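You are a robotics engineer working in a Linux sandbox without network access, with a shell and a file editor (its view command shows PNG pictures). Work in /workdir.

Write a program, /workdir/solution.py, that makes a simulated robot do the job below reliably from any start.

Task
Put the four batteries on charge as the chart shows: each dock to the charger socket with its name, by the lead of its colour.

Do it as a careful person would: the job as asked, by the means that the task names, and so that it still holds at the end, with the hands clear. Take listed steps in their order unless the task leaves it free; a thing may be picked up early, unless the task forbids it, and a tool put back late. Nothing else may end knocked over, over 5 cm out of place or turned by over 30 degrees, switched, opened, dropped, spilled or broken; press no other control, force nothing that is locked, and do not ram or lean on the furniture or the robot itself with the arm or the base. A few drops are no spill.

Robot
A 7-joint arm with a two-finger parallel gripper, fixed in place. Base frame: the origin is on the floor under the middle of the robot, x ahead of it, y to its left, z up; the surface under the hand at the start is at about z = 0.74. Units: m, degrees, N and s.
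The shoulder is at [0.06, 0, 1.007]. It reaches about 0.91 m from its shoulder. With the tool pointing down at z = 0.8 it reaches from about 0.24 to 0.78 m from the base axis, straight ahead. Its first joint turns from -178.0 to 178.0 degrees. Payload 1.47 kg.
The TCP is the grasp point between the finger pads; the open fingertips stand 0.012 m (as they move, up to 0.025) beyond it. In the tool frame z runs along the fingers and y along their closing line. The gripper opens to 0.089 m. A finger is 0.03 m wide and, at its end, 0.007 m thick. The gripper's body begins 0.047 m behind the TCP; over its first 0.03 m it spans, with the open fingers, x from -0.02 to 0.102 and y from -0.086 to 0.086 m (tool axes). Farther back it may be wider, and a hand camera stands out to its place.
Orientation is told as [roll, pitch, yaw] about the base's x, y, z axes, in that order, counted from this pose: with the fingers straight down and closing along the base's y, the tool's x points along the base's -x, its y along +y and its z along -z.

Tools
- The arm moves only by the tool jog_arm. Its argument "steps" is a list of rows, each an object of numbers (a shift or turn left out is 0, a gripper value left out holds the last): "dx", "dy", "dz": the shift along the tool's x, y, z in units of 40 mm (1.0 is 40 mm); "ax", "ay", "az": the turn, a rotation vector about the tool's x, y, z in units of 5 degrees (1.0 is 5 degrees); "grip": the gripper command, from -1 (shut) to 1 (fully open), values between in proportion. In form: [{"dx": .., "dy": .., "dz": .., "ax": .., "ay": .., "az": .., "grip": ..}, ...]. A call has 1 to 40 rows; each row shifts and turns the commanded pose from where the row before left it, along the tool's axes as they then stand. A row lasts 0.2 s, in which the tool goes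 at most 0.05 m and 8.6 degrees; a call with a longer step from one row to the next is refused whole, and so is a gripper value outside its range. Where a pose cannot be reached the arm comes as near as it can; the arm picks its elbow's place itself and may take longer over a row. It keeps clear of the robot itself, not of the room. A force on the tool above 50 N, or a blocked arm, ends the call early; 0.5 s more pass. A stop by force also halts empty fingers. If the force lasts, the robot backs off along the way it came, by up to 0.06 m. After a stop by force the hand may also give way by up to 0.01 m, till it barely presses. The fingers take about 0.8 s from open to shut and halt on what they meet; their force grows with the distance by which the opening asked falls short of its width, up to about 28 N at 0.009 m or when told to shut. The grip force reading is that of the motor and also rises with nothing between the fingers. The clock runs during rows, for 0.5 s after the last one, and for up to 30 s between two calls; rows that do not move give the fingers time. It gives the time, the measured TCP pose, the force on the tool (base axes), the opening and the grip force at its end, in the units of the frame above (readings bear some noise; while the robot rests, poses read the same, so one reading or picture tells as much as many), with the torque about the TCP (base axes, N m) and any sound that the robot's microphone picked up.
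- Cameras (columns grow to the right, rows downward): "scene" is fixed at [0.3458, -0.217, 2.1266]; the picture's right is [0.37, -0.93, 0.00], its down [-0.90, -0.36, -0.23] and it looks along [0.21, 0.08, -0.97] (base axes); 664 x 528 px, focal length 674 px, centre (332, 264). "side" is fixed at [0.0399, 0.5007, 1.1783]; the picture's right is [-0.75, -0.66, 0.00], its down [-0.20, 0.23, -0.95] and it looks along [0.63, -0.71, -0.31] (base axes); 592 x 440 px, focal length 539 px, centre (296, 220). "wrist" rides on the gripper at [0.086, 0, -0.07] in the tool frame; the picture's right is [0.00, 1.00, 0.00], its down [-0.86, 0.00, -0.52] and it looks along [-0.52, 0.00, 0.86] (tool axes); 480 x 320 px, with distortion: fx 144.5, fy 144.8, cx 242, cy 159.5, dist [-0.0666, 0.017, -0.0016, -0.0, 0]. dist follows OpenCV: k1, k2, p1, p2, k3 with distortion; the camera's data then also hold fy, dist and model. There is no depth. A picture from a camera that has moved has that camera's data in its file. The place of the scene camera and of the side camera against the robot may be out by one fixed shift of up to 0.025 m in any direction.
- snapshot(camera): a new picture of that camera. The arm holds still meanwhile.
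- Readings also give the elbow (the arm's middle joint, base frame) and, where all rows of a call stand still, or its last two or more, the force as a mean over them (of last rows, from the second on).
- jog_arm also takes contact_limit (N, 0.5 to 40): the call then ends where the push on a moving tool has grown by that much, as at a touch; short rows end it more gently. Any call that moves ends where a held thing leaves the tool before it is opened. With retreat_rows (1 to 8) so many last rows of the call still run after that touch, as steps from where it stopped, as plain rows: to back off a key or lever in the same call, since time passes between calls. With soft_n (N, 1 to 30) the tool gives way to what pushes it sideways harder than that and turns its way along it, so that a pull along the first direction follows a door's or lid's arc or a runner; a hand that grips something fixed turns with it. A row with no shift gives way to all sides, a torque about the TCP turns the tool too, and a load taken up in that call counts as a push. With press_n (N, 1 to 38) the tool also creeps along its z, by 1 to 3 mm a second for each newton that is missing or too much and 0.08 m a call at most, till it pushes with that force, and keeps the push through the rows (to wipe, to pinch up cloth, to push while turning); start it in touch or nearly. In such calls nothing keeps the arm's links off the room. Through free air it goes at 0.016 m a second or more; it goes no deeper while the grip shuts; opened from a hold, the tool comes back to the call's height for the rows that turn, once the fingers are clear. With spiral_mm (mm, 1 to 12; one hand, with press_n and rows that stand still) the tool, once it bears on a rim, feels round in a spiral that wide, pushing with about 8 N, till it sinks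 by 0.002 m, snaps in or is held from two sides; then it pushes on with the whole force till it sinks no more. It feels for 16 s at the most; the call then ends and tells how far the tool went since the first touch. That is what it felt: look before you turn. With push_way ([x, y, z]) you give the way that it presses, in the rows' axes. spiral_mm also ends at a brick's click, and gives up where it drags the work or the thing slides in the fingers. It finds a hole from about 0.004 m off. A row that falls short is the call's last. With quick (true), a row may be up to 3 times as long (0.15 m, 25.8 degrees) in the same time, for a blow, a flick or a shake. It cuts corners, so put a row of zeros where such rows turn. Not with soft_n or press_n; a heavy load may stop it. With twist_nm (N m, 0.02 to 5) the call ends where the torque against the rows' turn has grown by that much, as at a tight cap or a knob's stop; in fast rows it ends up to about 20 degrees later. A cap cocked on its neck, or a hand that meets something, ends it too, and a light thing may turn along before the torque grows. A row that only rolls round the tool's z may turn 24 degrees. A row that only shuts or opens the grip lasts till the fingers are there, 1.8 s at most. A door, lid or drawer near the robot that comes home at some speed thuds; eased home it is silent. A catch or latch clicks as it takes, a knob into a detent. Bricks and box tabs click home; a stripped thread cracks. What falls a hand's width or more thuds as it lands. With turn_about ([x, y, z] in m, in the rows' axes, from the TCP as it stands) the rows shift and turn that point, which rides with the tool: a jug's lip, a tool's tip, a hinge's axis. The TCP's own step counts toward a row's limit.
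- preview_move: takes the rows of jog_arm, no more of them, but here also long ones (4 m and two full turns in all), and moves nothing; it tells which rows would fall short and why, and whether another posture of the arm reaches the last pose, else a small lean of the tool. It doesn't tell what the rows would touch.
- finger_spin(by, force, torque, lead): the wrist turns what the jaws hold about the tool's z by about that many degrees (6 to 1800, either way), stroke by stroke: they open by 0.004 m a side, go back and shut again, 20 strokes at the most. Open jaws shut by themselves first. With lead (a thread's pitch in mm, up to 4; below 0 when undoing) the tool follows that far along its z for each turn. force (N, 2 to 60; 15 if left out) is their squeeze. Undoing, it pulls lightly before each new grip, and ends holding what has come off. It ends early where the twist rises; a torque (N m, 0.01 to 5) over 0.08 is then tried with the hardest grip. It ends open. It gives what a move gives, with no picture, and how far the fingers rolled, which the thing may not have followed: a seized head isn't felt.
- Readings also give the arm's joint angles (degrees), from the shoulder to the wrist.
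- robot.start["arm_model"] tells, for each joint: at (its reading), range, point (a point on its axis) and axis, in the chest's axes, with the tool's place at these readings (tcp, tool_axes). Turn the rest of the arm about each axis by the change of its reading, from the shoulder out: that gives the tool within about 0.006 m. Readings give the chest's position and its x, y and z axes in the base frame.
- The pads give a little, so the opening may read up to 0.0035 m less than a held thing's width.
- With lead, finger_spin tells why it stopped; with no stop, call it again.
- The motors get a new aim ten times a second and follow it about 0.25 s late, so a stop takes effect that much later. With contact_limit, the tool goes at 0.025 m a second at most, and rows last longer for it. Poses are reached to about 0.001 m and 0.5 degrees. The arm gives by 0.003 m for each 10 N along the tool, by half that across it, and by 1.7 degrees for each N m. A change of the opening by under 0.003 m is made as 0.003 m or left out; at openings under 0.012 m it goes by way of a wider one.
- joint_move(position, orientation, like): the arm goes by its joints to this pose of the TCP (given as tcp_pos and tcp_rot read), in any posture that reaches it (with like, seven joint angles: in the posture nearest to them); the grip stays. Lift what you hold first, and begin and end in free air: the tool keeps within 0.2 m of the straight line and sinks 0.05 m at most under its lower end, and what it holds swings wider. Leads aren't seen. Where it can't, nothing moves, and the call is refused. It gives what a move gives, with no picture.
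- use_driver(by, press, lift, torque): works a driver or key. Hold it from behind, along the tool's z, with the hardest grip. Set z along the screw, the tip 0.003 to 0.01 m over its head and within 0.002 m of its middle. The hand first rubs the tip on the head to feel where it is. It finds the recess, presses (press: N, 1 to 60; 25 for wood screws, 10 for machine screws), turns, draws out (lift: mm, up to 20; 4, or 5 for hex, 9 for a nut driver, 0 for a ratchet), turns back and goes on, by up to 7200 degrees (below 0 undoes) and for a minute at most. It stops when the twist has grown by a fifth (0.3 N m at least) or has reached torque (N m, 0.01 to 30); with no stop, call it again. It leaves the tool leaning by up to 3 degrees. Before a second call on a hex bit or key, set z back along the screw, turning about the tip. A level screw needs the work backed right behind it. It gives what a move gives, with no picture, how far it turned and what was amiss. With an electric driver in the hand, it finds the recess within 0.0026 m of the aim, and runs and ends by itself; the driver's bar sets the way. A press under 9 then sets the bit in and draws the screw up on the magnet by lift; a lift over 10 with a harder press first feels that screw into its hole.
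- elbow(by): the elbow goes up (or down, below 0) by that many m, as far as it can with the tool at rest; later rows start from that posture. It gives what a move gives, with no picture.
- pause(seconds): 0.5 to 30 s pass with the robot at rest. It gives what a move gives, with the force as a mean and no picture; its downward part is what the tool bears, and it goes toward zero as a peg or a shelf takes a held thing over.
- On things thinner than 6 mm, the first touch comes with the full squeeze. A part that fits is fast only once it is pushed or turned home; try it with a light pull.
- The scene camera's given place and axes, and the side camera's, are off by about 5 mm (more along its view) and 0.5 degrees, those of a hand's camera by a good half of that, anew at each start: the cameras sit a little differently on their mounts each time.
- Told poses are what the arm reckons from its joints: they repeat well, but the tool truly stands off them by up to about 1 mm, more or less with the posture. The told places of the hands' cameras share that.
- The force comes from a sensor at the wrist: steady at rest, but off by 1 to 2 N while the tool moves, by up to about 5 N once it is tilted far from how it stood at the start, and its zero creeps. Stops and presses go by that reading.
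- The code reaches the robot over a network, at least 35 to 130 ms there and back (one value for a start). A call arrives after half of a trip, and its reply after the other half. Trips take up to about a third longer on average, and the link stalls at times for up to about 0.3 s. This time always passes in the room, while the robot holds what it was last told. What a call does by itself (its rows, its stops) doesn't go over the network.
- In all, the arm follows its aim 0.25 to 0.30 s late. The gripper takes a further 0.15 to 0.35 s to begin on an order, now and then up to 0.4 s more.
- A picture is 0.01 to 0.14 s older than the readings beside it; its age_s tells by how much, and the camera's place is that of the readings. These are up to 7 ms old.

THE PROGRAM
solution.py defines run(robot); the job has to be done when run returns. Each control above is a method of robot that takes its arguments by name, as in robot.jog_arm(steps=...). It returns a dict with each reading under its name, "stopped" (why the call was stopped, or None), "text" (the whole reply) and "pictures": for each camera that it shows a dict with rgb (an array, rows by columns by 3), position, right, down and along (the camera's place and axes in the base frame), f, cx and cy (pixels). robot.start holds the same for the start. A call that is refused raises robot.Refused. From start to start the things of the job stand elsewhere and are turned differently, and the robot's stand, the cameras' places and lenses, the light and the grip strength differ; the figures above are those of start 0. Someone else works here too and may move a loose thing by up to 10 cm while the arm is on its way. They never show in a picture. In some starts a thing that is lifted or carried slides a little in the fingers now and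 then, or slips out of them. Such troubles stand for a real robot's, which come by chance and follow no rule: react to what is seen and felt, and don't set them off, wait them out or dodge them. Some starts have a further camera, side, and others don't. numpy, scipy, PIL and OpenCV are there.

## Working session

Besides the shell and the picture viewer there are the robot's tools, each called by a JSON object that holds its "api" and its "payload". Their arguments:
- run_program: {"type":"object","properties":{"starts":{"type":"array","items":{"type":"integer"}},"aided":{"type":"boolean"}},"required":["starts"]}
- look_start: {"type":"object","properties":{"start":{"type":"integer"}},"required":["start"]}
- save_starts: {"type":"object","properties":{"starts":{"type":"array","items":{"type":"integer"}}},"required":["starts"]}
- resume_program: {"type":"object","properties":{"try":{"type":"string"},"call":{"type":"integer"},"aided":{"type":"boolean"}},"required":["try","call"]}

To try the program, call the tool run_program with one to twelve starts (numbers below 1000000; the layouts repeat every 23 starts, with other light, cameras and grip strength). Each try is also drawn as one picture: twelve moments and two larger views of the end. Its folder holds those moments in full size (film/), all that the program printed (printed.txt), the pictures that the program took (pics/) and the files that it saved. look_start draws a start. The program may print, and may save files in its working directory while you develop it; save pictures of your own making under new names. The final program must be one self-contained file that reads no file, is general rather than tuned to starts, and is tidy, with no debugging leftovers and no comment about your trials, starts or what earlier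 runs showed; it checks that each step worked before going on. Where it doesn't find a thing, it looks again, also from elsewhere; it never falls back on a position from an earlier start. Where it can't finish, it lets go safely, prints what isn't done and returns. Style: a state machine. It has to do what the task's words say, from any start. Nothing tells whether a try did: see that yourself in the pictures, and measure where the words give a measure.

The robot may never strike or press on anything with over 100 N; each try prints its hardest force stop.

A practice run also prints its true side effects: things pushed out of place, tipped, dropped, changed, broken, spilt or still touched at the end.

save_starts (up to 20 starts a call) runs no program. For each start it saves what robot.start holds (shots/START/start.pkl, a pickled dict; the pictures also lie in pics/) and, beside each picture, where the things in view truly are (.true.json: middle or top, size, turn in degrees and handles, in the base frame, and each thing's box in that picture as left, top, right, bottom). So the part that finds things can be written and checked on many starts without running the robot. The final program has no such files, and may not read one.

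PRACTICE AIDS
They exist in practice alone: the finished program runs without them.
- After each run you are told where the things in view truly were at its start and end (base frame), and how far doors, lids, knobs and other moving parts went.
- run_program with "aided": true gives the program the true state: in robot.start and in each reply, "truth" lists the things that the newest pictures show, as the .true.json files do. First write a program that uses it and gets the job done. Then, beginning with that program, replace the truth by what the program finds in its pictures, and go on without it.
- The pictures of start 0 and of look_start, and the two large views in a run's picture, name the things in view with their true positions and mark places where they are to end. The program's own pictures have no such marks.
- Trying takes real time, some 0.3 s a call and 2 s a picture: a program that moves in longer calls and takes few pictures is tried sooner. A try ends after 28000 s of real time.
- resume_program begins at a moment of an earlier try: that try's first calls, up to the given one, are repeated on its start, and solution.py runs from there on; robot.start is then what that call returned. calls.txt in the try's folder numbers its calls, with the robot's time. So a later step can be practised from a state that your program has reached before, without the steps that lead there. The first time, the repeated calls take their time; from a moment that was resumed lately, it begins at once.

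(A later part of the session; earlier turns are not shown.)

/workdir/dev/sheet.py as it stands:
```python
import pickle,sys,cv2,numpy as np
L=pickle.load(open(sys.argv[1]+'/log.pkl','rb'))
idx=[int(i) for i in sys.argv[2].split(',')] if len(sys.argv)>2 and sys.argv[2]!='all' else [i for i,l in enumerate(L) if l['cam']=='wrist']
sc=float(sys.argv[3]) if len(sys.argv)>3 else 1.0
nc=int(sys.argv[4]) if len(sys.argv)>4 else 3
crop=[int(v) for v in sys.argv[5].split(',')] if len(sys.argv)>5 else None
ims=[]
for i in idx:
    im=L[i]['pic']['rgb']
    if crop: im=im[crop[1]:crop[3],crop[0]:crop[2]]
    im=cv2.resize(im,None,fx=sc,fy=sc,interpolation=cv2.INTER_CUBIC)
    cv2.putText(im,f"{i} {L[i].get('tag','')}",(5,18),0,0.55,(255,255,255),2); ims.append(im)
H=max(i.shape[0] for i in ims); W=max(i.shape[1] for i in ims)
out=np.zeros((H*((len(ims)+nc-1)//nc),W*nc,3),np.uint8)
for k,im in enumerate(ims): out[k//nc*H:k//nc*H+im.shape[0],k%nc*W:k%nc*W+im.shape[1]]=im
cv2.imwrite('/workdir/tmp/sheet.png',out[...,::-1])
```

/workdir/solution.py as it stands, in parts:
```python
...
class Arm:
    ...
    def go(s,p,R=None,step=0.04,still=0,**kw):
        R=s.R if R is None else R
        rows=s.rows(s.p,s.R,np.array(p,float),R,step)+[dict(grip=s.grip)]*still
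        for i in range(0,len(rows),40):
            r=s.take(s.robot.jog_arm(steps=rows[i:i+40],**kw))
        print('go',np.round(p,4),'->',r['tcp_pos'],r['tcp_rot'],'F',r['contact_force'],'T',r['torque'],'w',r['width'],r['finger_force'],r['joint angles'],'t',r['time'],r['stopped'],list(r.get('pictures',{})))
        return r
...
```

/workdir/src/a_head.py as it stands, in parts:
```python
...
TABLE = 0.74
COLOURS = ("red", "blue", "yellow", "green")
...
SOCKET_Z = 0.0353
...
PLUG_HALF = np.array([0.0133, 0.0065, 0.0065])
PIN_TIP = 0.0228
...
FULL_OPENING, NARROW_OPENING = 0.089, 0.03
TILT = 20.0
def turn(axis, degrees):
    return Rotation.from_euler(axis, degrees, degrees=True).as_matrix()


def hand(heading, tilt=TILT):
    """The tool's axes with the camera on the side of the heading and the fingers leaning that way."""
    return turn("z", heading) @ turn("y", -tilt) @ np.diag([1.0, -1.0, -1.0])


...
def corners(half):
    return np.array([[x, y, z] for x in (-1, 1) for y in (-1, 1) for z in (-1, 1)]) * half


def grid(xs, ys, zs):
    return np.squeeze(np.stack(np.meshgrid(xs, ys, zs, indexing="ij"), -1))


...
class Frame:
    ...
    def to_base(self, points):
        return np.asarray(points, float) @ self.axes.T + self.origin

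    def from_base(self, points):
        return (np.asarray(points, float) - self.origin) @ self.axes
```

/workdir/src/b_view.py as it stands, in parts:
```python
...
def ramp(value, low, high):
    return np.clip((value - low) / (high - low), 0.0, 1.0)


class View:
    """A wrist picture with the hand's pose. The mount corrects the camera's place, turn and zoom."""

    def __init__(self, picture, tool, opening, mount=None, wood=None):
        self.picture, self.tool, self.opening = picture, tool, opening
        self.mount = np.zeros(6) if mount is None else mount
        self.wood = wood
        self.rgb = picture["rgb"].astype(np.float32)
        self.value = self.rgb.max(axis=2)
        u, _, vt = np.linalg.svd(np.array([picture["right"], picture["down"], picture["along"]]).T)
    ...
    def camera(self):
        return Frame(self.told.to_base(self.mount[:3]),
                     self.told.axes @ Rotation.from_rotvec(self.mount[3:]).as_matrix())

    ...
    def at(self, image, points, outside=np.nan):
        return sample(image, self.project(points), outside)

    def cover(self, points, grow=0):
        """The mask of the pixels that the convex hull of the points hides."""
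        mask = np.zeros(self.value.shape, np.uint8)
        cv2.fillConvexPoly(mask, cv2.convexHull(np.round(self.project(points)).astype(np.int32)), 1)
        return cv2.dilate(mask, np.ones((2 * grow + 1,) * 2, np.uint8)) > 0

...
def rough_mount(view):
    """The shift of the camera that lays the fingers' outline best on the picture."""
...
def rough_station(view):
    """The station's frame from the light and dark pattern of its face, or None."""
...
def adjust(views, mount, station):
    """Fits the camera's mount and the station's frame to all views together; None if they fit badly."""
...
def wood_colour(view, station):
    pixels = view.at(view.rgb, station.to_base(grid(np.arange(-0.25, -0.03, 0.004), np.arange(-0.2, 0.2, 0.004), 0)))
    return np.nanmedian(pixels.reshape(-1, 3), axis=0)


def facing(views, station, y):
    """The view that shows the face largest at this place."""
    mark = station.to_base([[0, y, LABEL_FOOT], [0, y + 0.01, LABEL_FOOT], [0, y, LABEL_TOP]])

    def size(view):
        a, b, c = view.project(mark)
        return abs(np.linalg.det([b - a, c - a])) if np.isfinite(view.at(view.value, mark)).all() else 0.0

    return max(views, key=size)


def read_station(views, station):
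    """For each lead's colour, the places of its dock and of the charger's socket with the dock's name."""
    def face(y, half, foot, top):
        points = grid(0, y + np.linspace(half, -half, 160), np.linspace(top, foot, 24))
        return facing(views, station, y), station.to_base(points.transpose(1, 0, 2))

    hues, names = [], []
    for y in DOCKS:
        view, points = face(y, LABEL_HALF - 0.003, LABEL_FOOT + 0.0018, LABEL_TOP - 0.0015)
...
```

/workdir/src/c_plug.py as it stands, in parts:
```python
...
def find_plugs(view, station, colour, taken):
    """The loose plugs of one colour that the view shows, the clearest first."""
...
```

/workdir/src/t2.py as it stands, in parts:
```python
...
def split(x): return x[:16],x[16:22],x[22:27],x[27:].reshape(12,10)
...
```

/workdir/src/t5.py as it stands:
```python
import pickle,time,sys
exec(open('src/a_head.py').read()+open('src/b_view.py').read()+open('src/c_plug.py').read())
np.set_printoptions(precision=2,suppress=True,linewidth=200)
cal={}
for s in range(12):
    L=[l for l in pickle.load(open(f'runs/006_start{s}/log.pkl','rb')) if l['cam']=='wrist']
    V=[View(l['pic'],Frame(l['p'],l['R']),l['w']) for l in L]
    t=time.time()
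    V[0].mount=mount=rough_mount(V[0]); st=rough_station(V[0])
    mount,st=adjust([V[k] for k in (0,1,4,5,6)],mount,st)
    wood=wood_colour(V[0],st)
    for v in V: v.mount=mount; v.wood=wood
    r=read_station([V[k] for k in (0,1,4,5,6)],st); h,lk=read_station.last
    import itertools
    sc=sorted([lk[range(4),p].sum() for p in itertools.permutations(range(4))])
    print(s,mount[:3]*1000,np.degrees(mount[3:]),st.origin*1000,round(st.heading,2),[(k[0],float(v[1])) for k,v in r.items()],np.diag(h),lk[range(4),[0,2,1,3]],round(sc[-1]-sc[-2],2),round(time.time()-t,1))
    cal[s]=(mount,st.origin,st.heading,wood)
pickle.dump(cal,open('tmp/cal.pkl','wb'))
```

View /workdir/tmp/sheet.png

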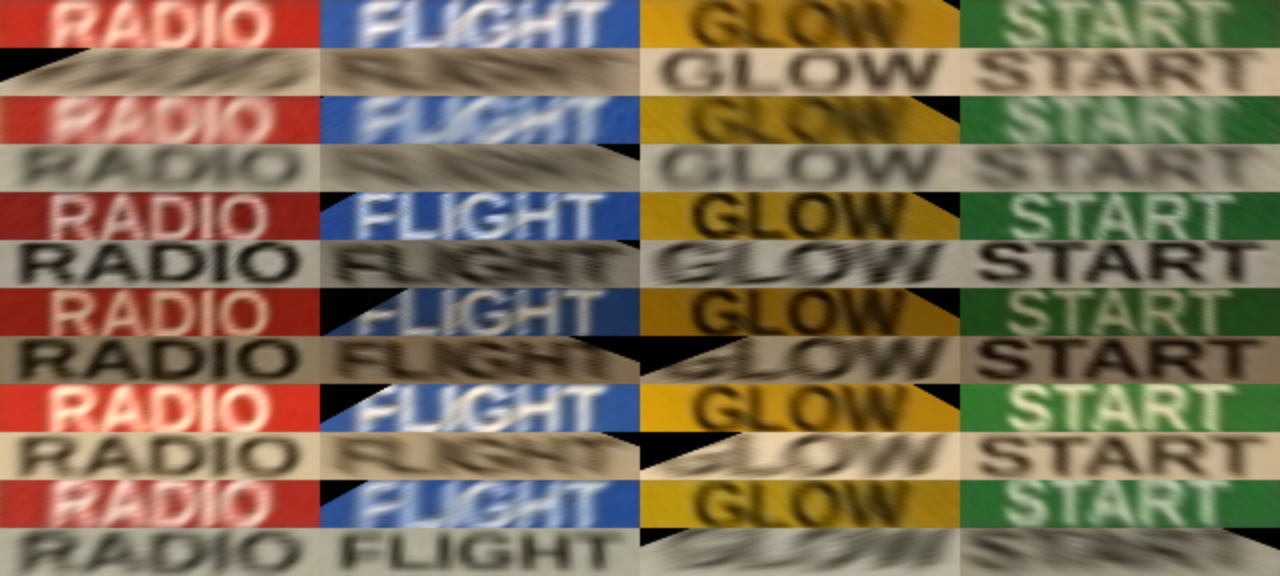

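```bash
cd /workdir && python3 - <<'EOF'
s=open('src/b_view.py').read()
a=s.index('def facing('); b=s.index('def read_station(')
s=s[:a]+s[b:]
s=s.replace('''        points = grid(0, y + np.linspace(half, -half, 160), np.linspace(top, foot, 24))
        return facing(views, station, y), station.to_base(points.transpose(1, 0, 2))
''','''        points = station.to_base(grid(0, y + np.linspace(half, -half, 160), np.linspace(top, foot, 24)))
        nearest = min(views, key=lambda view: np.linalg.norm(view.camera.origin - points[80, 12])
                      + np.isnan(view.at(view.value, points)).any())
        return nearest, points.transpose(1, 0, 2)
''')
s=s.replace("The mount corrects the camera's place, turn and zoom.","The mount corrects the camera's told place and turn.")
open('src/b_view.py','w').write(s)
EOF
OMP_NUM_THREADS=1 python3 src/t5.py | cut -c75-
cat > src/d_arm.py <<'EOF'
# --------------------------------------------------------------------------------------------- arm

class Arm:
    """The robot's controls in terms of frames."""

    FINGERS_DOWN = np.diag([-1.0, 1.0, -1.0])

    def __init__(self, robot):
        self.robot = robot
        self.grip = 1.0
        self._take(robot.start)

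    def _take(self, reply):
        self.reply = reply
        self.tool = Frame(np.array(reply["tcp_pos"], float), turn("xyz", reply["tcp_rot"]) @ self.FINGERS_DOWN)
        self.opening = reply["width"]
        return reply["stopped"]

    def _rows(self, start, end, step):
        shift = end.origin - start.origin
        spin = Rotation.from_matrix(start.axes.T @ end.axes).as_rotvec()
        count = int(max(1, np.ceil(np.linalg.norm(shift) / step), np.ceil(np.degrees(np.linalg.norm(spin)) / 7)))
        rows = []
        for i in range(count):
            axes = start.axes @ Rotation.from_rotvec(spin * i / count).as_matrix()
            values = np.r_[axes.T @ shift / 0.04, np.degrees(spin) / 5] / count
            rows.append(dict(zip(("dx", "dy", "dz", "ax", "ay", "az"), values.tolist()), grip=self.grip))
        return rows

    def move(self, *path, step=0.035, **options):
        """Goes through the frames in straight lines. Tells whether it got there without being stopped."""
        rows = [row for a, b in zip((self.tool,) + path, path) for row in self._rows(a, b, step)]
        for i in range(0, len(rows), 40):
            if self._take(self.robot.jog_arm(steps=rows[i:i + 40], **options)):
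                return False
        return np.linalg.norm(self.tool.origin - path[-1].origin) < 0.005

    def shifted(self, shift):
        return Frame(self.tool.origin + shift, self.tool.axes)

    def jaws(self, opening):
        self.grip = float(np.clip(2 * opening / FULL_OPENING - 1, -1, 1))
        self._take(self.robot.jog_arm(steps=[{"grip": self.grip}] * 2))

    def press(self, way, force, spiral=None):
        options = {"spiral_mm": spiral} if spiral else {}
        self._take(self.robot.jog_arm(steps=[{"grip": self.grip}] * 10, press_n=force,
                                      push_way=(self.tool.axes.T @ way).tolist(), **options))

    def settle(self, pose):
        """Goes to the pose with the elbow up and the joints near the middle of their ranges."""
        angles = Rotation.from_matrix(pose.axes @ self.FINGERS_DOWN).as_euler("xyz", degrees=True)
        try:
            self._take(self.robot.joint_move(position=pose.origin.tolist(), orientation=angles.tolist(),
                                             like=[0, 5, 0, 125, 0, 30, 0]))
        except self.robot.Refused:
            return False
        return True

    def look(self, mount=None, wood=None):
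        return View(self.robot.snapshot(camera="wrist")["pictures"]["wrist"], self.tool, self.opening, mount, wood)


EOF
cat > src/e_job.py <<'EOF'
# --------------------------------------------------------------------------------------------- job

GRIP_BACK, GRIP_Z = 0.013, 0.0297
TRAVEL_Z = 0.10


def clutter_map(view, plug):
    """Whatever is not bare table around the plug, in the plug's frame, a millimetre a cell."""
    red, blue = view.chroma
    strange = np.maximum(ramp(np.hypot(red, blue), 0.25, 0.45), 1 - ramp(view.value / view.wood.max(), 0.2, 0.35))
    strange = strange.astype(np.float32) * ~view.cover(plug.frame.to_base(corners(PLUG_HALF)), 2)
    cells = grid(np.arange(-0.022, 0.0145, 0.001), np.arange(-0.035, 0.0355, 0.001), -0.004)
    clutter = view.at(strange, plug.frame.to_base(cells), 0)
    clutter[(np.abs(cells[..., 1]) < 0.006)] = 0
    return cells, clutter


def plan_grasp(view, plug):
    cells, clutter = clutter_map(view, plug)
    options = []
    for opening in (0.019, 0.022, 0.025, 0.028):
        play = (opening - 0.019) / 2
        for offset in np.arange(-play, play + 1e-4, 0.0015):
            swept = np.abs(cells[..., 1] - offset) < opening / 2 + 0.008
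            options.append((clutter[swept].sum() + 1500 * (abs(offset) - play), opening, offset))
    return min(options)


class Job:
    def __init__(self, robot):
        self.arm = Arm(robot)
        self.mount = self.wood = self.station = self.wiring = None
        self.seated = set()
        self.tries = 0

    def pose(self, x, y, z, heading=0.0, tilt=TILT):
        return Frame(self.station.to_base([x, y, z]), hand(self.station.heading + heading, tilt))

    def look(self):
        return self.arm.look(self.mount, self.wood)

    def travel(self, pose):
        here = self.arm.tool
        height = TABLE + TRAVEL_Z
        path = [Frame(np.r_[f.origin[:2], height], f.axes) for f in (here, pose) if f.origin[2] < height - 0.005]
        return self.arm.move(*path, pose)

    def prepare(self):
        arm = self.arm
        roll = -np.sign(arm.reply["joint angles"][6]) * 90
        arm.move(Frame(np.array([0.42, np.clip(arm.tool.origin[1], -0.1, 0.1), 1.03]), arm.tool.axes @ turn("z", roll)))
        first = Frame(np.array([0.5, 0, 0.96]), hand(0, 25))
        arm.move(first)
        arm.settle(first)
        return self.find_station

    def find_station(self):
        views = [self.look()]
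        mount = views[0].mount = rough_mount(views[0])
        self.station = rough_station(views[0])
        self.arm.move(self.pose(-0.14, 0, 0.13, tilt=22))
        views.append(self.look())
        self.arm.jaws(NARROW_OPENING)
        for y in (-0.12, 0, 0.12):
            self.arm.move(self.pose(-0.125, y, 0.07))
            views.append(self.look())
        self.mount, self.station = adjust(views, mount, self.station)
        self.wood = wood_colour(views[0], self.station)
        for view in views:
            view.wood = self.wood
        self.wiring = read_station(views, self.station)
        note("station", self.station.origin, self.station.heading, self.wiring)
        return self.survey

    def survey(self):
        self.tries += 1
        self.travel(self.pose(-0.19, 0, 0.17, tilt=17))
        view = self.look()
        loose = {c: find_plugs(view, self.station, c, self.seated)[:2] for c in COLOURS}
        note("survey", {c: [(*self.station.from_base(p.frame.origin)[:2], p.frame.heading, p.match) for p in ps] for c, ps in loose.items()})
        todo = {c: [y for y in self.wiring[c] if y not in self.seated] for c in COLOURS}
        todo = {c: ys for c, ys in todo.items() if ys and loose[c]}
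        if not todo or self.tries > 12:
            return self.park

        def rank(c):
            lo, hi = sorted(self.wiring[c])
            others = [self.station.from_base(p.frame.origin) for k in todo if k != c for p in loose[k]]
            return (len(todo[c]), sum(lo - 0.03 < p[1] < hi + 0.03 and p[0] > -0.17 for p in others))

        colour = min(todo, key=rank)
        plugs, ys = loose[colour], sorted(todo[colour])
        if len(ys) == 2 and len(plugs) == 2:
            plugs.sort(key=lambda p: self.station.from_base(p.frame.origin)[1])
            k = int(np.mean(ys) > np.mean([self.station.from_base(p.frame.origin)[1] for p in plugs]))
        else:
            k = 0
        self.plug, self.socket = plugs[k], ys[k]
        return self.grasp

    def grasp(self):
        arm = self.arm
        x, y, _ = self.station.from_base(self.plug.frame.origin)
        self.travel(self.pose(min(x - 0.065, -0.07), max(y, -0.21), 0.085))
        view = self.look()
        plugs = find_plugs(view, self.station, self.plug.colour, self.seated)
        plugs = [p for p in plugs if np.linalg.norm(p.frame.origin - self.plug.frame.origin) < 0.02]
        if not plugs:
            return self.survey
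        plug = plugs[0]
        cost, opening, offset = plan_grasp(view, plug)
        note("grasp", plug.colour, plug.frame.origin, plug.frame.heading, plug.match, cost, opening, offset)
        if self.station.from_base(plug.frame.origin)[1] < -0.235:
            note("too near the wall")
            return self.park
        point = np.r_[plug.frame.to_base([-GRIP_BACK, offset, 0])[:2], TABLE + GRIP_Z]
        axes = hand(plug.frame.heading)
        arm.jaws(opening)
        arm.move(Frame(point + [0, 0, 0.05], axes), Frame(point + [0, 0, 0.022], axes))
        arm.move(Frame(point, axes), contact_limit=4)
        arm.jaws(0)
        self.drop = arm.tool.origin[2] - TABLE - PLUG_HALF[2]
        self.look()
        if not 0.011 < arm.opening < 0.0145:
            arm.jaws(0.025)
            arm.move(arm.shifted([0, 0, 0.04]))
            arm.jaws(NARROW_OPENING)
            return self.survey
        return self.carry

    def carry(self):
        arm = self.arm
        z = SOCKET_Z + self.drop
        x = -PIN_TIP - GRIP_BACK
        ok = arm.move(arm.shifted([0, 0, 0.05]), self.pose(x - 0.03, self.socket, z + 0.022), self.pose(x - 0.012, self.socket, z), contact_limit=7)
        self.look()
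        if not ok:
            return self.put_down
        return self.insert

    def insert(self):
        arm = self.arm
        z = SOCKET_Z + self.drop
        x = -PIN_TIP - GRIP_BACK
        arm.move(self.pose(x - 0.003, self.socket, z), step=0.005)
        arm.press(self.station.axes[:, 0], 22, 4)
        if "snap" in arm.reply["text"]:
            self.seated.add(self.socket)
            arm.jaws(0.023)
            arm.move(arm.shifted(-0.04 * arm.tool.axes[:, 2]), self.pose(-0.10, self.socket, 0.10))
            arm.jaws(NARROW_OPENING)
            self.look()
            return self.survey
        self.look()
        arm.move(self.pose(x - 0.06, self.socket, z), contact_limit=15)
        return self.put_down

    def put_down(self):
        arm = self.arm
        arm.move(Frame(np.r_[arm.tool.origin[:2], TABLE + GRIP_Z + 0.002], arm.tool.axes), contact_limit=4)
        arm.jaws(NARROW_OPENING)
        return self.survey

    def park(self):
        self.travel(self.pose(-0.2, 0, 0.2))
        note("seated", sorted(self.seated))


def run(robot):
    state = Job(robot).prepare
    while state:
        state = state()
EOF
cat > src/z_dev.py <<'EOF'


# ---- development wrapper
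import pickle as _pk, sys as _sys
_LOG = []; _F = []
def _fmt(a):
    if isinstance(a, (float, np.floating)): return f"{a:.4g}"
    if isinstance(a, dict): return "{" + " ".join(f"{k}:{_fmt(v)}" for k, v in a.items()) + "}"
    if isinstance(a, (list, tuple, set, np.ndarray)): return "[" + " ".join(_fmt(v) for v in a) + "]"
    return str(a)
def note(*a):
    _F.append(" ".join(_fmt(x) for x in a))
class _Proxy:
    def __init__(s, robot): s._r = robot; s.start = robot.start; s.Refused = robot.Refused; s.n = 0; s.last = robot.start
    def __getattr__(s, name):
        def call(**kw):
            f = _sys._getframe(1); names = []
            while f and len(names) < 4: names.append(f.f_code.co_name); f = f.f_back
            r = getattr(s._r, name)(**kw); s.n += 1
            who = "<".join(names[:3])
            if name == "snapshot":
                k = s.last
                _LOG.append(dict(tag=f"{s.n} {names[2]}", cam=kw["camera"], pic=r["pictures"][kw["camera"]], p=np.array(k["tcp_pos"]), R=turn("xyz", k["tcp_rot"]) @ np.diag([-1., 1, -1]), w=k["width"], truth=r.get("truth"), n=s.n))
                note(f"#{s.n} pic {len(_LOG)-1}", who)
            elif "tcp_pos" in r:
                s.last = r
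                heard = [l for l in r["text"].split("\n") if "heard" in l or "first touch" in l]
                note(f"#{s.n}", names[0], f"t{r['time']:.0f}", r["tcp_pos"], r["tcp_rot"], "F", r["contact_force"], "w", r["width"], r["finger_force"], "q", [int(q) for q in r["joint angles"]], r["stopped"] or "", *heard)
            return r
        return call
_run = run
def run(robot):
    try:
        _run(_Proxy(robot))
    finally:
        open("notes.txt", "w").write("\n".join(_F) + "\n")
        _pk.dump(_LOG, open("log.pkl", "wb"))
EOF
cat > build.sh <<'EOF'
#!/bin/bash
cd /workdir; cat src/a_head.py src/b_view.py src/c_plug.py src/d_arm.py src/e_job.py src/z_dev.py > solution.py; python3 -m py_compile solution.py
EOF
chmod +x build.sh; ./build.sh
```

```text
r', 0.06), ('b', -0.02), ('y', 0.02), ('g', -0.06)] [0.43 0.63 0.96 0.63] [0.89 0.85 0.94 0.78] 1.01 1.2
 0.06), ('b', -0.02), ('y', 0.02), ('g', -0.06)] [0.38 0.49 1.   0.64] [0.74 0.86 0.94 0.9 ] 1.02 0.9
r', 0.06), ('b', -0.02), ('y', 0.02), ('g', -0.06)] [0.46 0.63 0.94 0.69] [0.85 0.79 0.94 0.89] 1.06 0.9
[('r', 0.06), ('b', -0.02), ('y', 0.02), ('g', -0.06)] [0.4  0.61 0.98 0.6 ] [0.79 0.84 0.93 0.9 ] 1.04 0.9
r', 0.06), ('b', -0.02), ('y', 0.02), ('g', -0.06)] [0.38 0.55 0.99 0.62] [0.89 0.84 0.94 0.78] 0.88 0.9
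', 0.06), ('b', -0.02), ('y', 0.02), ('g', -0.06)] [0.52 0.64 0.83 0.72] [0.9  0.78 0.93 0.86] 1.03 0.9
0.06), ('b', -0.02), ('y', 0.02), ('g', -0.06)] [0.43 0.59 0.97 0.62] [0.76 0.83 0.95 0.9 ] 1.04 0.9
', 0.06), ('b', -0.02), ('y', 0.02), ('g', -0.06)] [0.52 0.67 0.78 0.69] [0.92 0.74 0.93 0.9 ] 1.0 1.0
.06), ('b', -0.02), ('y', 0.02), ('g', -0.06)] [0.45 0.64 0.94 0.68] [0.86 0.8  0.94 0.85] 1.05 1.0
0.06), ('b', -0.02), ('y', 0.02), ('g', -0.06)] [0.47 0.57 0.97 0.64] [0.85 0.78 0.95 0.89] 1.06 0.9
'r', 0.06), ('b', -0.02), ('y', 0.02), ('g', -0.06)] [0.43 0.59 0.95 0.62] [0.9  0.84 0.96 0.81] 1.01 0.9
'r', 0.06), ('b', -0.02), ('y', 0.02), ('g', -0.06)] [0.43 0.58 0.95 0.65] [0.81 0.85 0.94 0.93] 1.05 0.9
```

{"api": "run_program", "payload": {"starts": [0,1,7], "aided": true}}

```text
start 0: the program ran to its end; ended at 363 s after 203 calls; force stops 1, the hardest at 98 N; side effects: none; picture: runs/007_start0/film.png
truly, at the start (base frame, m): red lead middle [0.501, -0.184, 0.743]; red plug middle [0.589, -0.12, 0.746], turned -70.0 degrees; red plug middle [0.608, -0.177, 0.746], turned -70.0 degrees; blue lead middle [0.497, 0.078, 0.744]; blue plug middle [0.596, 0.126, 0.746], turned -75.0 degrees; blue plug middle [0.599, 0.074, 0.747], turned -75.0 degrees; yellow lead middle [0.467, -0.249, 0.744]; yellow plug middle [0.57, -0.218, 0.747], turned -87.0 degrees; yellow plug middle [0.572, -0.277, 0.746], turned -90.0 degrees; green lead middle [0.538, 0.016, 0.743]; green plug middle [0.645, 0.008, 0.746], turned -110.0 degrees; green plug middle [0.624, -0.048, 0.746], turned -110.0 degrees; orange t-shirt middle [0.557, 0.274, 0.777], its own corners (two of the hem, then the upper outer ends) [[0.577, 0.219, 0.743], [0.54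, 0.273, 0.741], [0.574, 0.367, 0.741], [0.607, 0.295, 0.741]], the middle of its top edge [0.574, 0.313, 0.793], 17% lying open
truly, at the end (base frame, m): red lead middle [0.623, 0.01, 0.766]; red plug middle [0.701, 0.127, 0.776], turned -88.0 degrees; red plug middle [0.701, -0.031, 0.776], turned -87.0 degrees; blue lead middle [0.59, -0.082, 0.756]; blue plug middle [0.67, -0.102, 0.783], turned -108.0 degrees; blue plug middle [0.698, -0.108, 0.776], turned -94.0 degrees; yellow lead middle [0.605, -0.146, 0.759]; yellow plug middle [0.701, -0.069, 0.776], turned -93.0 degrees; yellow plug middle [0.702, -0.219, 0.776], turned -91.0 degrees; green lead middle [0.605, -0.227, 0.76]; green plug middle [0.701, -0.15, 0.777], turned -90.0 degrees; green plug middle [0.701, -0.307, 0.776], turned -91.0 degrees; orange t-shirt middle [0.557, 0.274, 0.777], its own corners (two of the hem, then the upper outer ends) [[0.577, 0.219, 0.743], [0.54, 0.273, 0.741], [0.574, 0.367, 0.741], [0.607, 0.295, 0.741]], the middle of its top edge [0.574, 0.313, 0.793], 17% lying open

start 1: the program ran to its end; ended at 246 s after 129 calls; force stops 0; side effects: none; picture: runs/007_start1/film.png
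truly, at the start (base frame, m): red lead middle [0.472, -0.035, 0.743]; red plug middle [0.578, -0.018, 0.746], turned -97.0 degrees; red plug middle [0.57, -0.078, 0.746], turned -97.0 degrees; blue lead middle [0.481, 0.178, 0.743]; blue plug middle [0.57, 0.238, 0.746], turned -72.0 degrees; blue plug middle [0.588, 0.181, 0.746], turned -72.0 degrees; yellow lead middle [0.525, -0.199, 0.743]; yellow plug middle [0.631, -0.182, 0.746], turned -97.0 degrees; yellow plug middle [0.623, -0.242, 0.746], turned -97.0 degrees; green lead middle [0.503, 0.087, 0.743]; green plug middle [0.609, 0.104, 0.746], turned -97.0 degrees; green plug middle [0.601, 0.044, 0.746], turned -97.0 degrees
truly, at the end (base frame, m): red lead middle [0.605, 0.142, 0.762]; red plug middle [0.702, 0.227, 0.776], turned -89.0 degrees; red plug middle [0.701, 0.07, 0.777], turned -90.0 degrees; blue lead middle [0.484, 0.17, 0.743]; blue plug middle [0.57, 0.238, 0.746], turned -72.0 degrees; blue plug middle [0.596, 0.16, 0.746], turned -78.0 degrees; yellow lead middle [0.533, -0.129, 0.743]; yellow plug middle [0.611, -0.007, 0.746], turned -45.0 degrees; yellow plug middle [0.621, -0.243, 0.746], turned -126.0 degrees; green lead middle [0.57, -0.138, 0.756]; green plug middle [0.599, 0.003, 0.746], turned -33.0 degrees; green plug middle [0.695, -0.207, 0.78], turned -90.0 degrees; orange t-shirt middle [0.557, 0.374, 0.777], its own corners (two of the hem, then the upper outer ends) [[0.577, 0.319, 0.743], [0.54, 0.373, 0.741], [0.574, 0.467, 0.741], [0.607, 0.395, 0.741]], the middle of its top edge [0.574, 0.413, 0.793], 17% lying open

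start 7: the program crashed; ended at 17 s after 13 calls; force stops 0; side effects: none; picture: runs/007_start7/film.png
truly, at the start (base frame, m): red lead middle [0.568, -0.139, 0.744]; red plug middle [0.674, -0.118, 0.746], turned -95.0 degrees; red plug middle [0.668, -0.178, 0.746], turned -95.0 degrees; blue lead middle [0.466, 0.061, 0.743]; blue plug middle [0.566, 0.102, 0.746], turned -84.0 degrees; blue plug middle [0.572, 0.042, 0.746], turned -84.0 degrees; yellow lead middle [0.464, -0.289, 0.743]; yellow plug middle [0.549, -0.223, 0.746], turned -69.0 degrees; yellow plug middle [0.571, -0.279, 0.746], turned -69.0 degrees; green lead middle [0.539, -0.093, 0.744]; green plug middle [0.611, -0.013, 0.746], turned -57.0 degrees; green plug middle [0.643, -0.063, 0.747], turned -59.0 degrees
truly, at the end (base frame, m): red lead middle [0.568, -0.139, 0.744]; red plug middle [0.674, -0.118, 0.746], turned -95.0 degrees; red plug middle [0.668, -0.178, 0.746], turned -95.0 degrees; blue lead middle [0.466, 0.061, 0.743]; blue plug middle [0.566, 0.102, 0.746], turned -84.0 degrees; blue plug middle [0.572, 0.042, 0.746], turned -84.0 degrees; yellow lead middle [0.464, -0.289, 0.743]; yellow plug middle [0.549, -0.223, 0.746], turned -69.0 degrees; yellow plug middle [0.571, -0.279, 0.746], turned -69.0 degrees; green lead middle [0.539, -0.093, 0.744]; green plug middle [0.611, -0.013, 0.746], turned -57.0 degrees; green plug middle [0.643, -0.063, 0.747], turned -59.0 degrees; orange t-shirt middle [0.557, 0.274, 0.777], its own corners (two of the hem, then the upper outer ends) [[0.577, 0.219, 0.743], [0.54, 0.273, 0.741], [0.574, 0.367, 0.741], [0.607, 0.295, 0.741]], the middle of its top edge [0.574, 0.313, 0.793], 17% lying open
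Traceback (most recent call last):
  File "solution.py", line 684, in run
    _run(_Proxy(robot))
    ~~~~^^^^^^^^^^^^^^^
  File "solution.py", line 650, in run
    state = state()
  File "solution.py", line 545, in find_station
    self.mount, self.station = adjust(views, mount, self.station)
    ^^^^^^^^^^^^^^^^^^^^^^^^
TypeError: cannot unpack non-iterable NoneType object
```

```bash
cd /workdir; cat > dev/notes.py <<'EOF'
import sys,re
# compact view of notes.txt: notes.py RUN [from to]
L=open(sys.argv[1]+'/notes.txt').read().split('\n'); lo,hi=(int(sys.argv[2]),int(sys.argv[3])) if len(sys.argv)>3 else (None,None); n=0
for l in L:
    m=re.match(r'#(\d+)',l)
    if m: n=int(m.group(1))
    if lo is not None:
        if lo<=n<=hi: print(re.sub(r' q \[[^\]]*\]','',l)[:330] if len(sys.argv)<5 else l)
    elif not m and not l.startswith('survey'): print(f'({n})',l[:200])
    elif m and ' pic ' not in l and (not re.search(r'q \[[^\]]*\] *$',l)): print(re.sub(r' q \[[^\]]*\]','',l)[:300])
EOF
python3 dev/notes.py runs/007_start0; python3 dev/notes.py runs/007_start0 1 4 q
```

```text
(13) station [0.7153 -0.09076 0.7396] -0.1735 {red:[0.217 0.06] blue:[0.129 -0.02] yellow:[-0.129 0.02] green:[-0.217 -0.06]}
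(17) grasp blue [0.5999 0.07324 0.7461] 14.97 1.063 -6.75 0.028 0
#26 press t50 [0.6903 -0.1104 0.8029] [0.2 12.1 179.7] F [-0.5 -0.4 -0.9] w 0.0129 27.3 stopped in row 10: it sank and bears again, or is held from two sides; the commanded pose is now the measured one the tool went since the first touch: [0.0089, -0.0003, 0.0042]
#28 move t52 [0.6898 -0.1102 0.8026] [0.3 13.2 179.7] F [1.2 -0.5 -1.9] w 0.0129 28.1 stopped in row 1: the force on the tool changed by as much as was asked; the commanded pose now lies on the row's line, as far along as the tool got
#29 move t53 [0.6901 -0.1103 0.803] [0.2 12.4 179.8] F [-0.1 -0.3 -0.3] w 0.0129 28.3 stopped in row 1: the force on the tool changed by as much as was asked; the commanded pose now lies on the row's line, as far along as the tool got
(34) grasp red [0.5892 -0.1214 0.7461] 21.77 0.9717 -6.344 0.028 0
#43 press t84 [0.6906 0.1266 0.8006] [0.3 15.7 180] F [-0.7 -0.6 0.1] w 0.0129 27.6 stopped in row 10: it sank and bears again, or is held from two sides; the commanded pose is now the measured one the tool went since the first touch: [0.0093, -0.0003, 0.003] heard: snap
(51) grasp red [0.6094 -0.1309 0.7461] -67.13 1.031 -6.211 0.028 0
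#60 press t115 [0.6904 -0.031 0.8012] [-0.6 15.3 179.8] F [-1.6 -0.9 1] w 0.0129 27.4 stopped in row 10: it sank and bears again, or is held from two sides; the commanded pose is now the measured one the tool went since the first touch: [0.0096, -0.0001, 0.0031] heard: snap
(68) grasp yellow [0.5688 -0.2172 0.7461] -2.698 0.9935 -4.183 0.028 0
#77 press t146 [0.6891 -0.0708 0.8003] [-0.6 17.6 179.7] F [-1.9 -0.9 -0.1] w 0.0129 28 stopped in row 10: it sank and bears again, or is held from two sides; the commanded pose is now the measured one the tool went since the first touch: [0.0088, -0.0001, 0.0021] heard: snap
(85) grasp yellow [0.5802 -0.2695 0.7461] -70.59 1.012 -6.75 0.028 0
#94 press t175 [0.6899 -0.2199 0.7995] [-1.4 17 179.5] F [-1.3 -0.1 0] w 0.0129 28.2 stopped in row 10: it sank and bears again, or is held from two sides; the commanded pose is now the measured one the tool went since the first touch: [0.009, -0.0003, 0.0025] heard: snap
(102) grasp green [0.6244 -0.04941 0.7461] -20.7 1.083 -3.244 0.028 0.0015
#111 press t208 [0.6903 -0.3084 0.8005] [-2.1 16.6 179.3] F [-2.1 0.5 1.4] w 0.0132 28.4 stopped in row 10: it sank and bears again, or is held from two sides; the commanded pose is now the measured one the tool went since the first touch: [0.0089, -0.0003, 0.0025] heard: snap
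(119) grasp green [0.6392 -0.04819 0.7461] 54.47 1.046 -4.451 0.028 0.0015
#128 press t239 [0.6906 -0.1504 0.8007] [0.3 16.5 179.7] F [-1 -0.5 -0.1] w 0.0132 27.9 stopped in row 10: it sank and bears again, or is held from two sides; the commanded pose is now the measured one the tool went since the first touch: [0.0096, 0.0004, 0.0032] heard: snap
(136) grasp blue [0.6051 0.02194 0.7461] 51.96 1.051 -6.443 0.028 0
#142 move t263 [0.6599 -0.1077 0.8077] [0.1 19.9 179.8] F [-1.3 2.9 0.2] w 0.0129 27.8 stopped in row 11: the force on the tool changed by as much as was asked; the commanded pose now lies on the row's line, as far along as the tool got
#144 move t264 [0.6597 -0.1074 0.8074] [0.1 19.9 179.8] F [-1.4 2.8 0.5] w 0.0129 27.9 stopped in row 1: the force on the tool changed by as much as was asked; the commanded pose now lies on the row's line, as far along as the tool got
(149) grasp blue [0.6569 -0.1043 0.7461] -25.27 1.129 84.39 0.019 -0
#152 move t275 [0.6466 -0.0996 0.7722] [0 20.2 154.8] F [0.9 -1 2.4] w 0.0189 0.1 stopped in row 1: the force on the tool changed by as much as was asked; the commanded pose now lies on the row's line, as far along as the tool got
#158 press t300 [0.6925 0.0349 0.8103] [-0.2 19 -179.7] F [-11.1 4.9 0.9] w 0.0129 28.1  the tool went since the first touch: [0.0001, -0.0033, 0.01]
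(166) grasp blue [0.634 0.03352 0.7461] 38.85 1.055 -6.75 0.028 0
#172 move t328 [0.659 -0.1109 0.8068] [-0.2 19.9 -179.9] F [-1.9 -0.6 0.5] w 0.0132 27.7 stopped in row 9: the force on the tool changed by as much as was asked; the commanded pose now lies on the row's line, as far along as the tool got
#174 move t329 [0.659 -0.1108 0.8064] [-0.2 19.9 -179.9] F [-2.7 0.1 1.4] w 0.0132 27.3 stopped in row 1: the force on the tool changed by as much as was asked; the commanded pose now lies on the row's line, as far along as the tool got
(179) grasp blue [0.6754 -0.1086 0.7461] 172.4 1.025 58.41 0.028 0
#182 move t343 [0.685 -0.1107 0.7872] [0.5 19.7 -9.4] F [-44.8 6.1 11.8] w 0.0273 0.5 stopped in row 2: the force on the tool changed by as much as was asked; the commanded pose now lies on the row's line, as far along as the tool got
#183 jaws t344 [0.6865 -0.1116 0.7861] [0.3 17.6 -8.6] F [-86.9 -2.4 38.9] w 0.0276 0.3 stopped in row 1: the force on the tool passed its limit at 98 N (the readings are from after the stop); the commanded pose is now the measured one
(191) grasp blue [0.6915 -0.1001 0.7461] -40.63 1.056 332 0.019 -0
(203) seated [-0.217 -0.129 -0.06 0.02 0.06 0.217]
(203) 
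#1 move t3 [0.4199 0.031 1.03] [-0.2 0 -89.9] F [-0.1 -0.4 0.1] w 0.0888 0.1 q [60 -33 -43 127 -22 79 -63] 
#2 move t6 [0.4998 -0.0011 0.9594] [-0.1 25 179.9] F [0 -0.8 -0.8] w 0.0888 0.1 q [32 -23 -33 147 -25 29 18] 
#3 settle t8 [0.4997 0.0003 0.9601] [-0.2 24.8 -179.8] F [0.4 -0.9 -0.8] w 0.0888 0 q [0 -20 0 147 0 27 0] 
#4 pic 0 look<look<find_station
```

View /workdir/runs/007_start0/film.png

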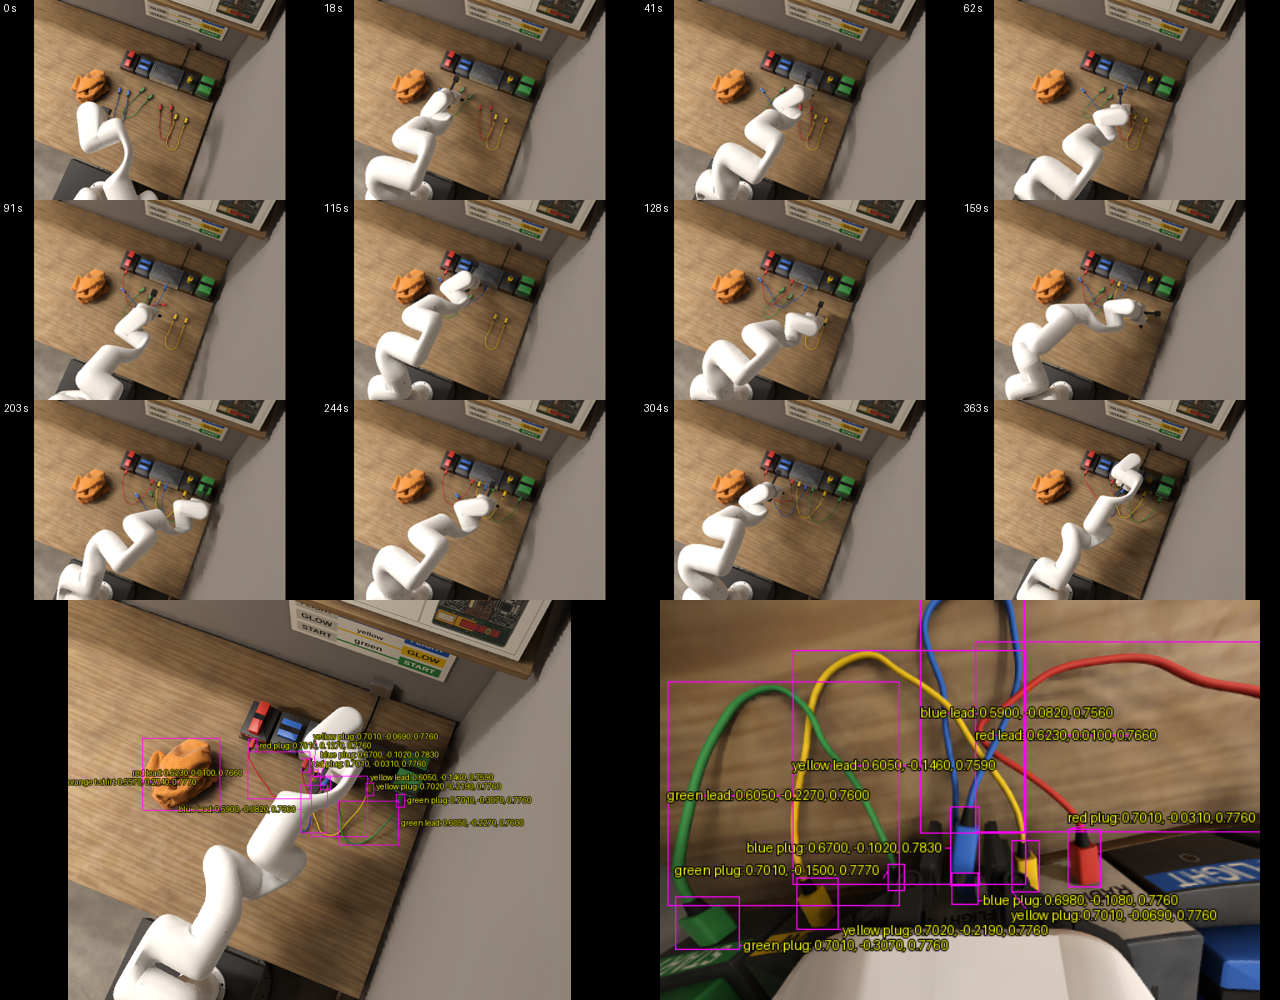

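```bash
cd /workdir && python3 dev/notes.py runs/007_start0 20 29;  python3 dev/notes.py runs/007_start0 39 44; python3 dev/notes.py runs/007_start1; python3 dev/notes.py runs/007_start7 0 20 q; python3 dev/sheet.py runs/007_start0 7,8,9,12,13,14 2 3 130,60,350,270
```

```text
#20 move t28 [0.5874 0.0704 0.7703] [0.1 20 -164.9] F [-0.2 -0.5 -0.5] w 0.0273 0.1 
#21 jaws t29 [0.5874 0.0704 0.7703] [0.1 20 -164.9] F [-0.2 -0.5 -0.5] w 0.0132 27.5 
#22 pic 7 look<look<grasp
#23 move t41 [0.6674 -0.1111 0.7988] [-0.2 20.3 179.6] F [0.1 -0.7 -1] w 0.0132 28.3 
#24 pic 8 look<look<carry
#25 move t42 [0.6757 -0.1101 0.7985] [0 19.8 179.7] F [0.2 -0.4 -0.8] w 0.0129 27.5 
#26 press t50 [0.6903 -0.1104 0.8029] [0.2 12.1 179.7] F [-0.5 -0.4 -0.9] w 0.0129 27.3 stopped in row 10: it sank and bears again, or is held from two sides; the commanded pose is now the measured one the tool went since the first touch: [0.0089, -0.0003, 0.0042]
#27 pic 9 look<look<insert
#28 move t52 [0.6898 -0.1102 0.8026] [0.3 13.2 179.7] F [1.2 -0.5 -1.9] w 0.0129 28.1 stopped in row 1: the force on the tool changed by as much as was asked; the commanded pose now lies on the row's line, as far along as the tool got
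#29 move t53 [0.6901 -0.1103 0.803] [0.2 12.4 179.8] F [-0.1 -0.3 -0.3] w 0.0129 28.3 stopped in row 1: the force on the tool changed by as much as was asked; the commanded pose now lies on the row's line, as far along as the tool got
#39 pic 12 look<look<grasp
#40 move t79 [0.6675 0.1266 0.7992] [-0.4 20 -180] F [0.1 -0.6 -0.5] w 0.0129 28.4 
#41 pic 13 look<look<carry
#42 move t80 [0.6781 0.1266 0.7983] [0.1 20.2 179.7] F [0.6 -0.7 -0.6] w 0.0129 27.6 
#43 press t84 [0.6906 0.1266 0.8006] [0.3 15.7 180] F [-0.7 -0.6 0.1] w 0.0129 27.6 stopped in row 10: it sank and bears again, or is held from two sides; the commanded pose is now the measured one the tool went since the first touch: [0.0093, -0.0003, 0.003] heard: snap
#44 jaws t86 [0.6906 0.1266 0.8006] [0.3 15.7 180] F [0.1 -0.7 -0.2] w 0.0228 0.2 
(13) station [0.7155 0.01053 0.7396] 0.05448 {red:[0.217 0.06] blue:[0.129 -0.02] yellow:[-0.129 0.02] green:[-0.217 -0.06]}
(17) grasp green [0.6017 0.04373 0.7461] -6.719 1.064 12.71 0.028 0
#26 press t59 [0.686 -0.207 0.8] [-3.3 17.1 177.5] F [-8.2 2.6 -2] w 0.0129 27.9  the tool went since the first touch: [0.0049, -0.0004, 0.0027]
(34) grasp red [0.5787 -0.01947 0.7461] -4.89 0.9769 56.56 0.022 -0.0015
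#43 press t96 [0.6906 0.2277 0.7998] [0.5 11.9 -179.8] F [-0.9 -0.3 -0.4] w 0.0129 28.1 stopped in row 10: it sank and bears again, or is held from two sides; the commanded pose is now the measured one the tool went since the first touch: [0.0112, 0.0001, 0.0025] heard: snap
(51) grasp red [0.582 0.00141 0.7461] -75.71 1.008 159.2 0.019 -0
#54 move t111 [0.5793 0.0146 0.7713] [-0.1 20.1 104.3] F [-1 0 0.8] w 0.0189 0 stopped in row 1: the force on the tool changed by as much as was asked; the commanded pose now lies on the row's line, as far along as the tool got
#60 press t127 [0.6912 0.0707 0.8025] [0.2 14.4 -179.9] F [-0.5 0.4 -0.1] w 0.0129 27.9 stopped in row 10: it sank and bears again, or is held from two sides; the commanded pose is now the measured one the tool went since the first touch: [0.0097, 0.0003, 0.0023] heard: snap
(68) grasp green [0.5959 -0.03995 0.7461] -90.6 1.09 126.4 0.019 -0
#71 move t143 [0.5966 -0.0267 0.7769] [0 20 89.3] F [-0.3 0.4 -0.2] w 0.0189 0.1 stopped in row 1: the force on the tool changed by as much as was asked; the commanded pose now lies on the row's line, as far along as the tool got
#77 press t166 [0.6925 -0.2071 0.8131] [-0.1 10.1 -179.8] F [-1.3 -0.2 -0.2] w 0.0132 28.4 stopped in row 10: it sank and bears again, or is held from two sides; the commanded pose is now the measured one the tool went since the first touch: [0.0096, 0.0004, 0.0072]
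#80 move t171 [0.6205 -0.2068 0.7767] [-0.2 20 179.9] F [-0.6 -0.4 0.6] w 0.0132 27.8 stopped in row 1: the force on the tool changed by as much as was asked; the commanded pose now lies on the row's line, as far along as the tool got
(85) grasp green [0.6327 -0.2073 0.7461] 2.905 1.071 41.38 0.025 -8.674e-19
#94 press t198 [0.6896 -0.2072 0.8038] [-1.2 11.1 -180] F [-1.1 -0.3 0.4] w 0.0129 28 stopped in row 10: it sank and bears again, or is held from two sides; the commanded pose is now the measured one the tool went since the first touch: [0.0082, -0.0001, 0.0065]
#96 move t199 [0.6864 -0.2074 0.8032] [-1 11.5 -180] F [-5.9 0.7 2.1] w 0.0129 27.6 stopped in row 1: the force on the tool changed by as much as was asked; the commanded pose now lies on the row's line, as far along as the tool got
#97 move t200 [0.6866 -0.2073 0.8033] [-1 11.2 180] F [-2.6 -0.6 1] w 0.0129 28 stopped in row 1: the force on the tool changed by as much as was asked; the commanded pose now lies on the row's line, as far along as the tool got
(129) seated [0.06 0.217]
(129) 
#1 move t3 [0.4206 -0.1004 1.03] [0 -0.2 90] F [0.2 0.2 0] w 0.0889 0 q [-31 -20 13 126 5 73 69] 
#2 move t7 [0.4993 -0.0004 0.9594] [0.1 24.8 -180] F [0 0.3 -0.6] w 0.0889 0 q [-6 -20 6 147 4 27 -3] 
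#3 settle t8 [0.5001 0.0002 0.9596] [0.1 24.8 180] F [-0.2 0 -0.2] w 0.0889 0 q [-1 -19 1 147 0 27 0] 
#4 pic 0 look<look<find_station
#5 move t10 [0.5805 -0.0894 0.8706] [-0.2 22.3 179.9] F [0.3 0.2 0.3] w 0.0889 0.1 q [-3 7 -5 133 15 17 -23] 
#6 pic 1 look<look<find_station
#7 jaws t12 [0.5803 -0.0889 0.8702] [-0.2 22.3 179.9] F [0.2 0.2 0.1] w 0.0304 0.1 q [-3 7 -5 133 15 17 -23] 
#8 move t14 [0.5956 -0.2083 0.8102] [0 20 -179.9] F [0.1 0.3 0.1] w 0.0304 0 q [-18 23 -3 120 26 19 -44] 
#9 pic 2 look<look<find_station
#10 move t16 [0.5947 -0.0906 0.8103] [0 19.9 -180] F [0.3 0.8 -0.3] w 0.0304 0.1 q [-2 18 -5 129 20 13 -27] 
#11 pic 3 look<look<find_station
#12 move t17 [0.595 0.0313 0.8095] [0.1 19.9 -179.9] F [0.3 0.2 -0.5] w 0.0304 0.1 q [17 18 -13 131 10 11 -3] 
#13 pic 4 look<look<find_station
```

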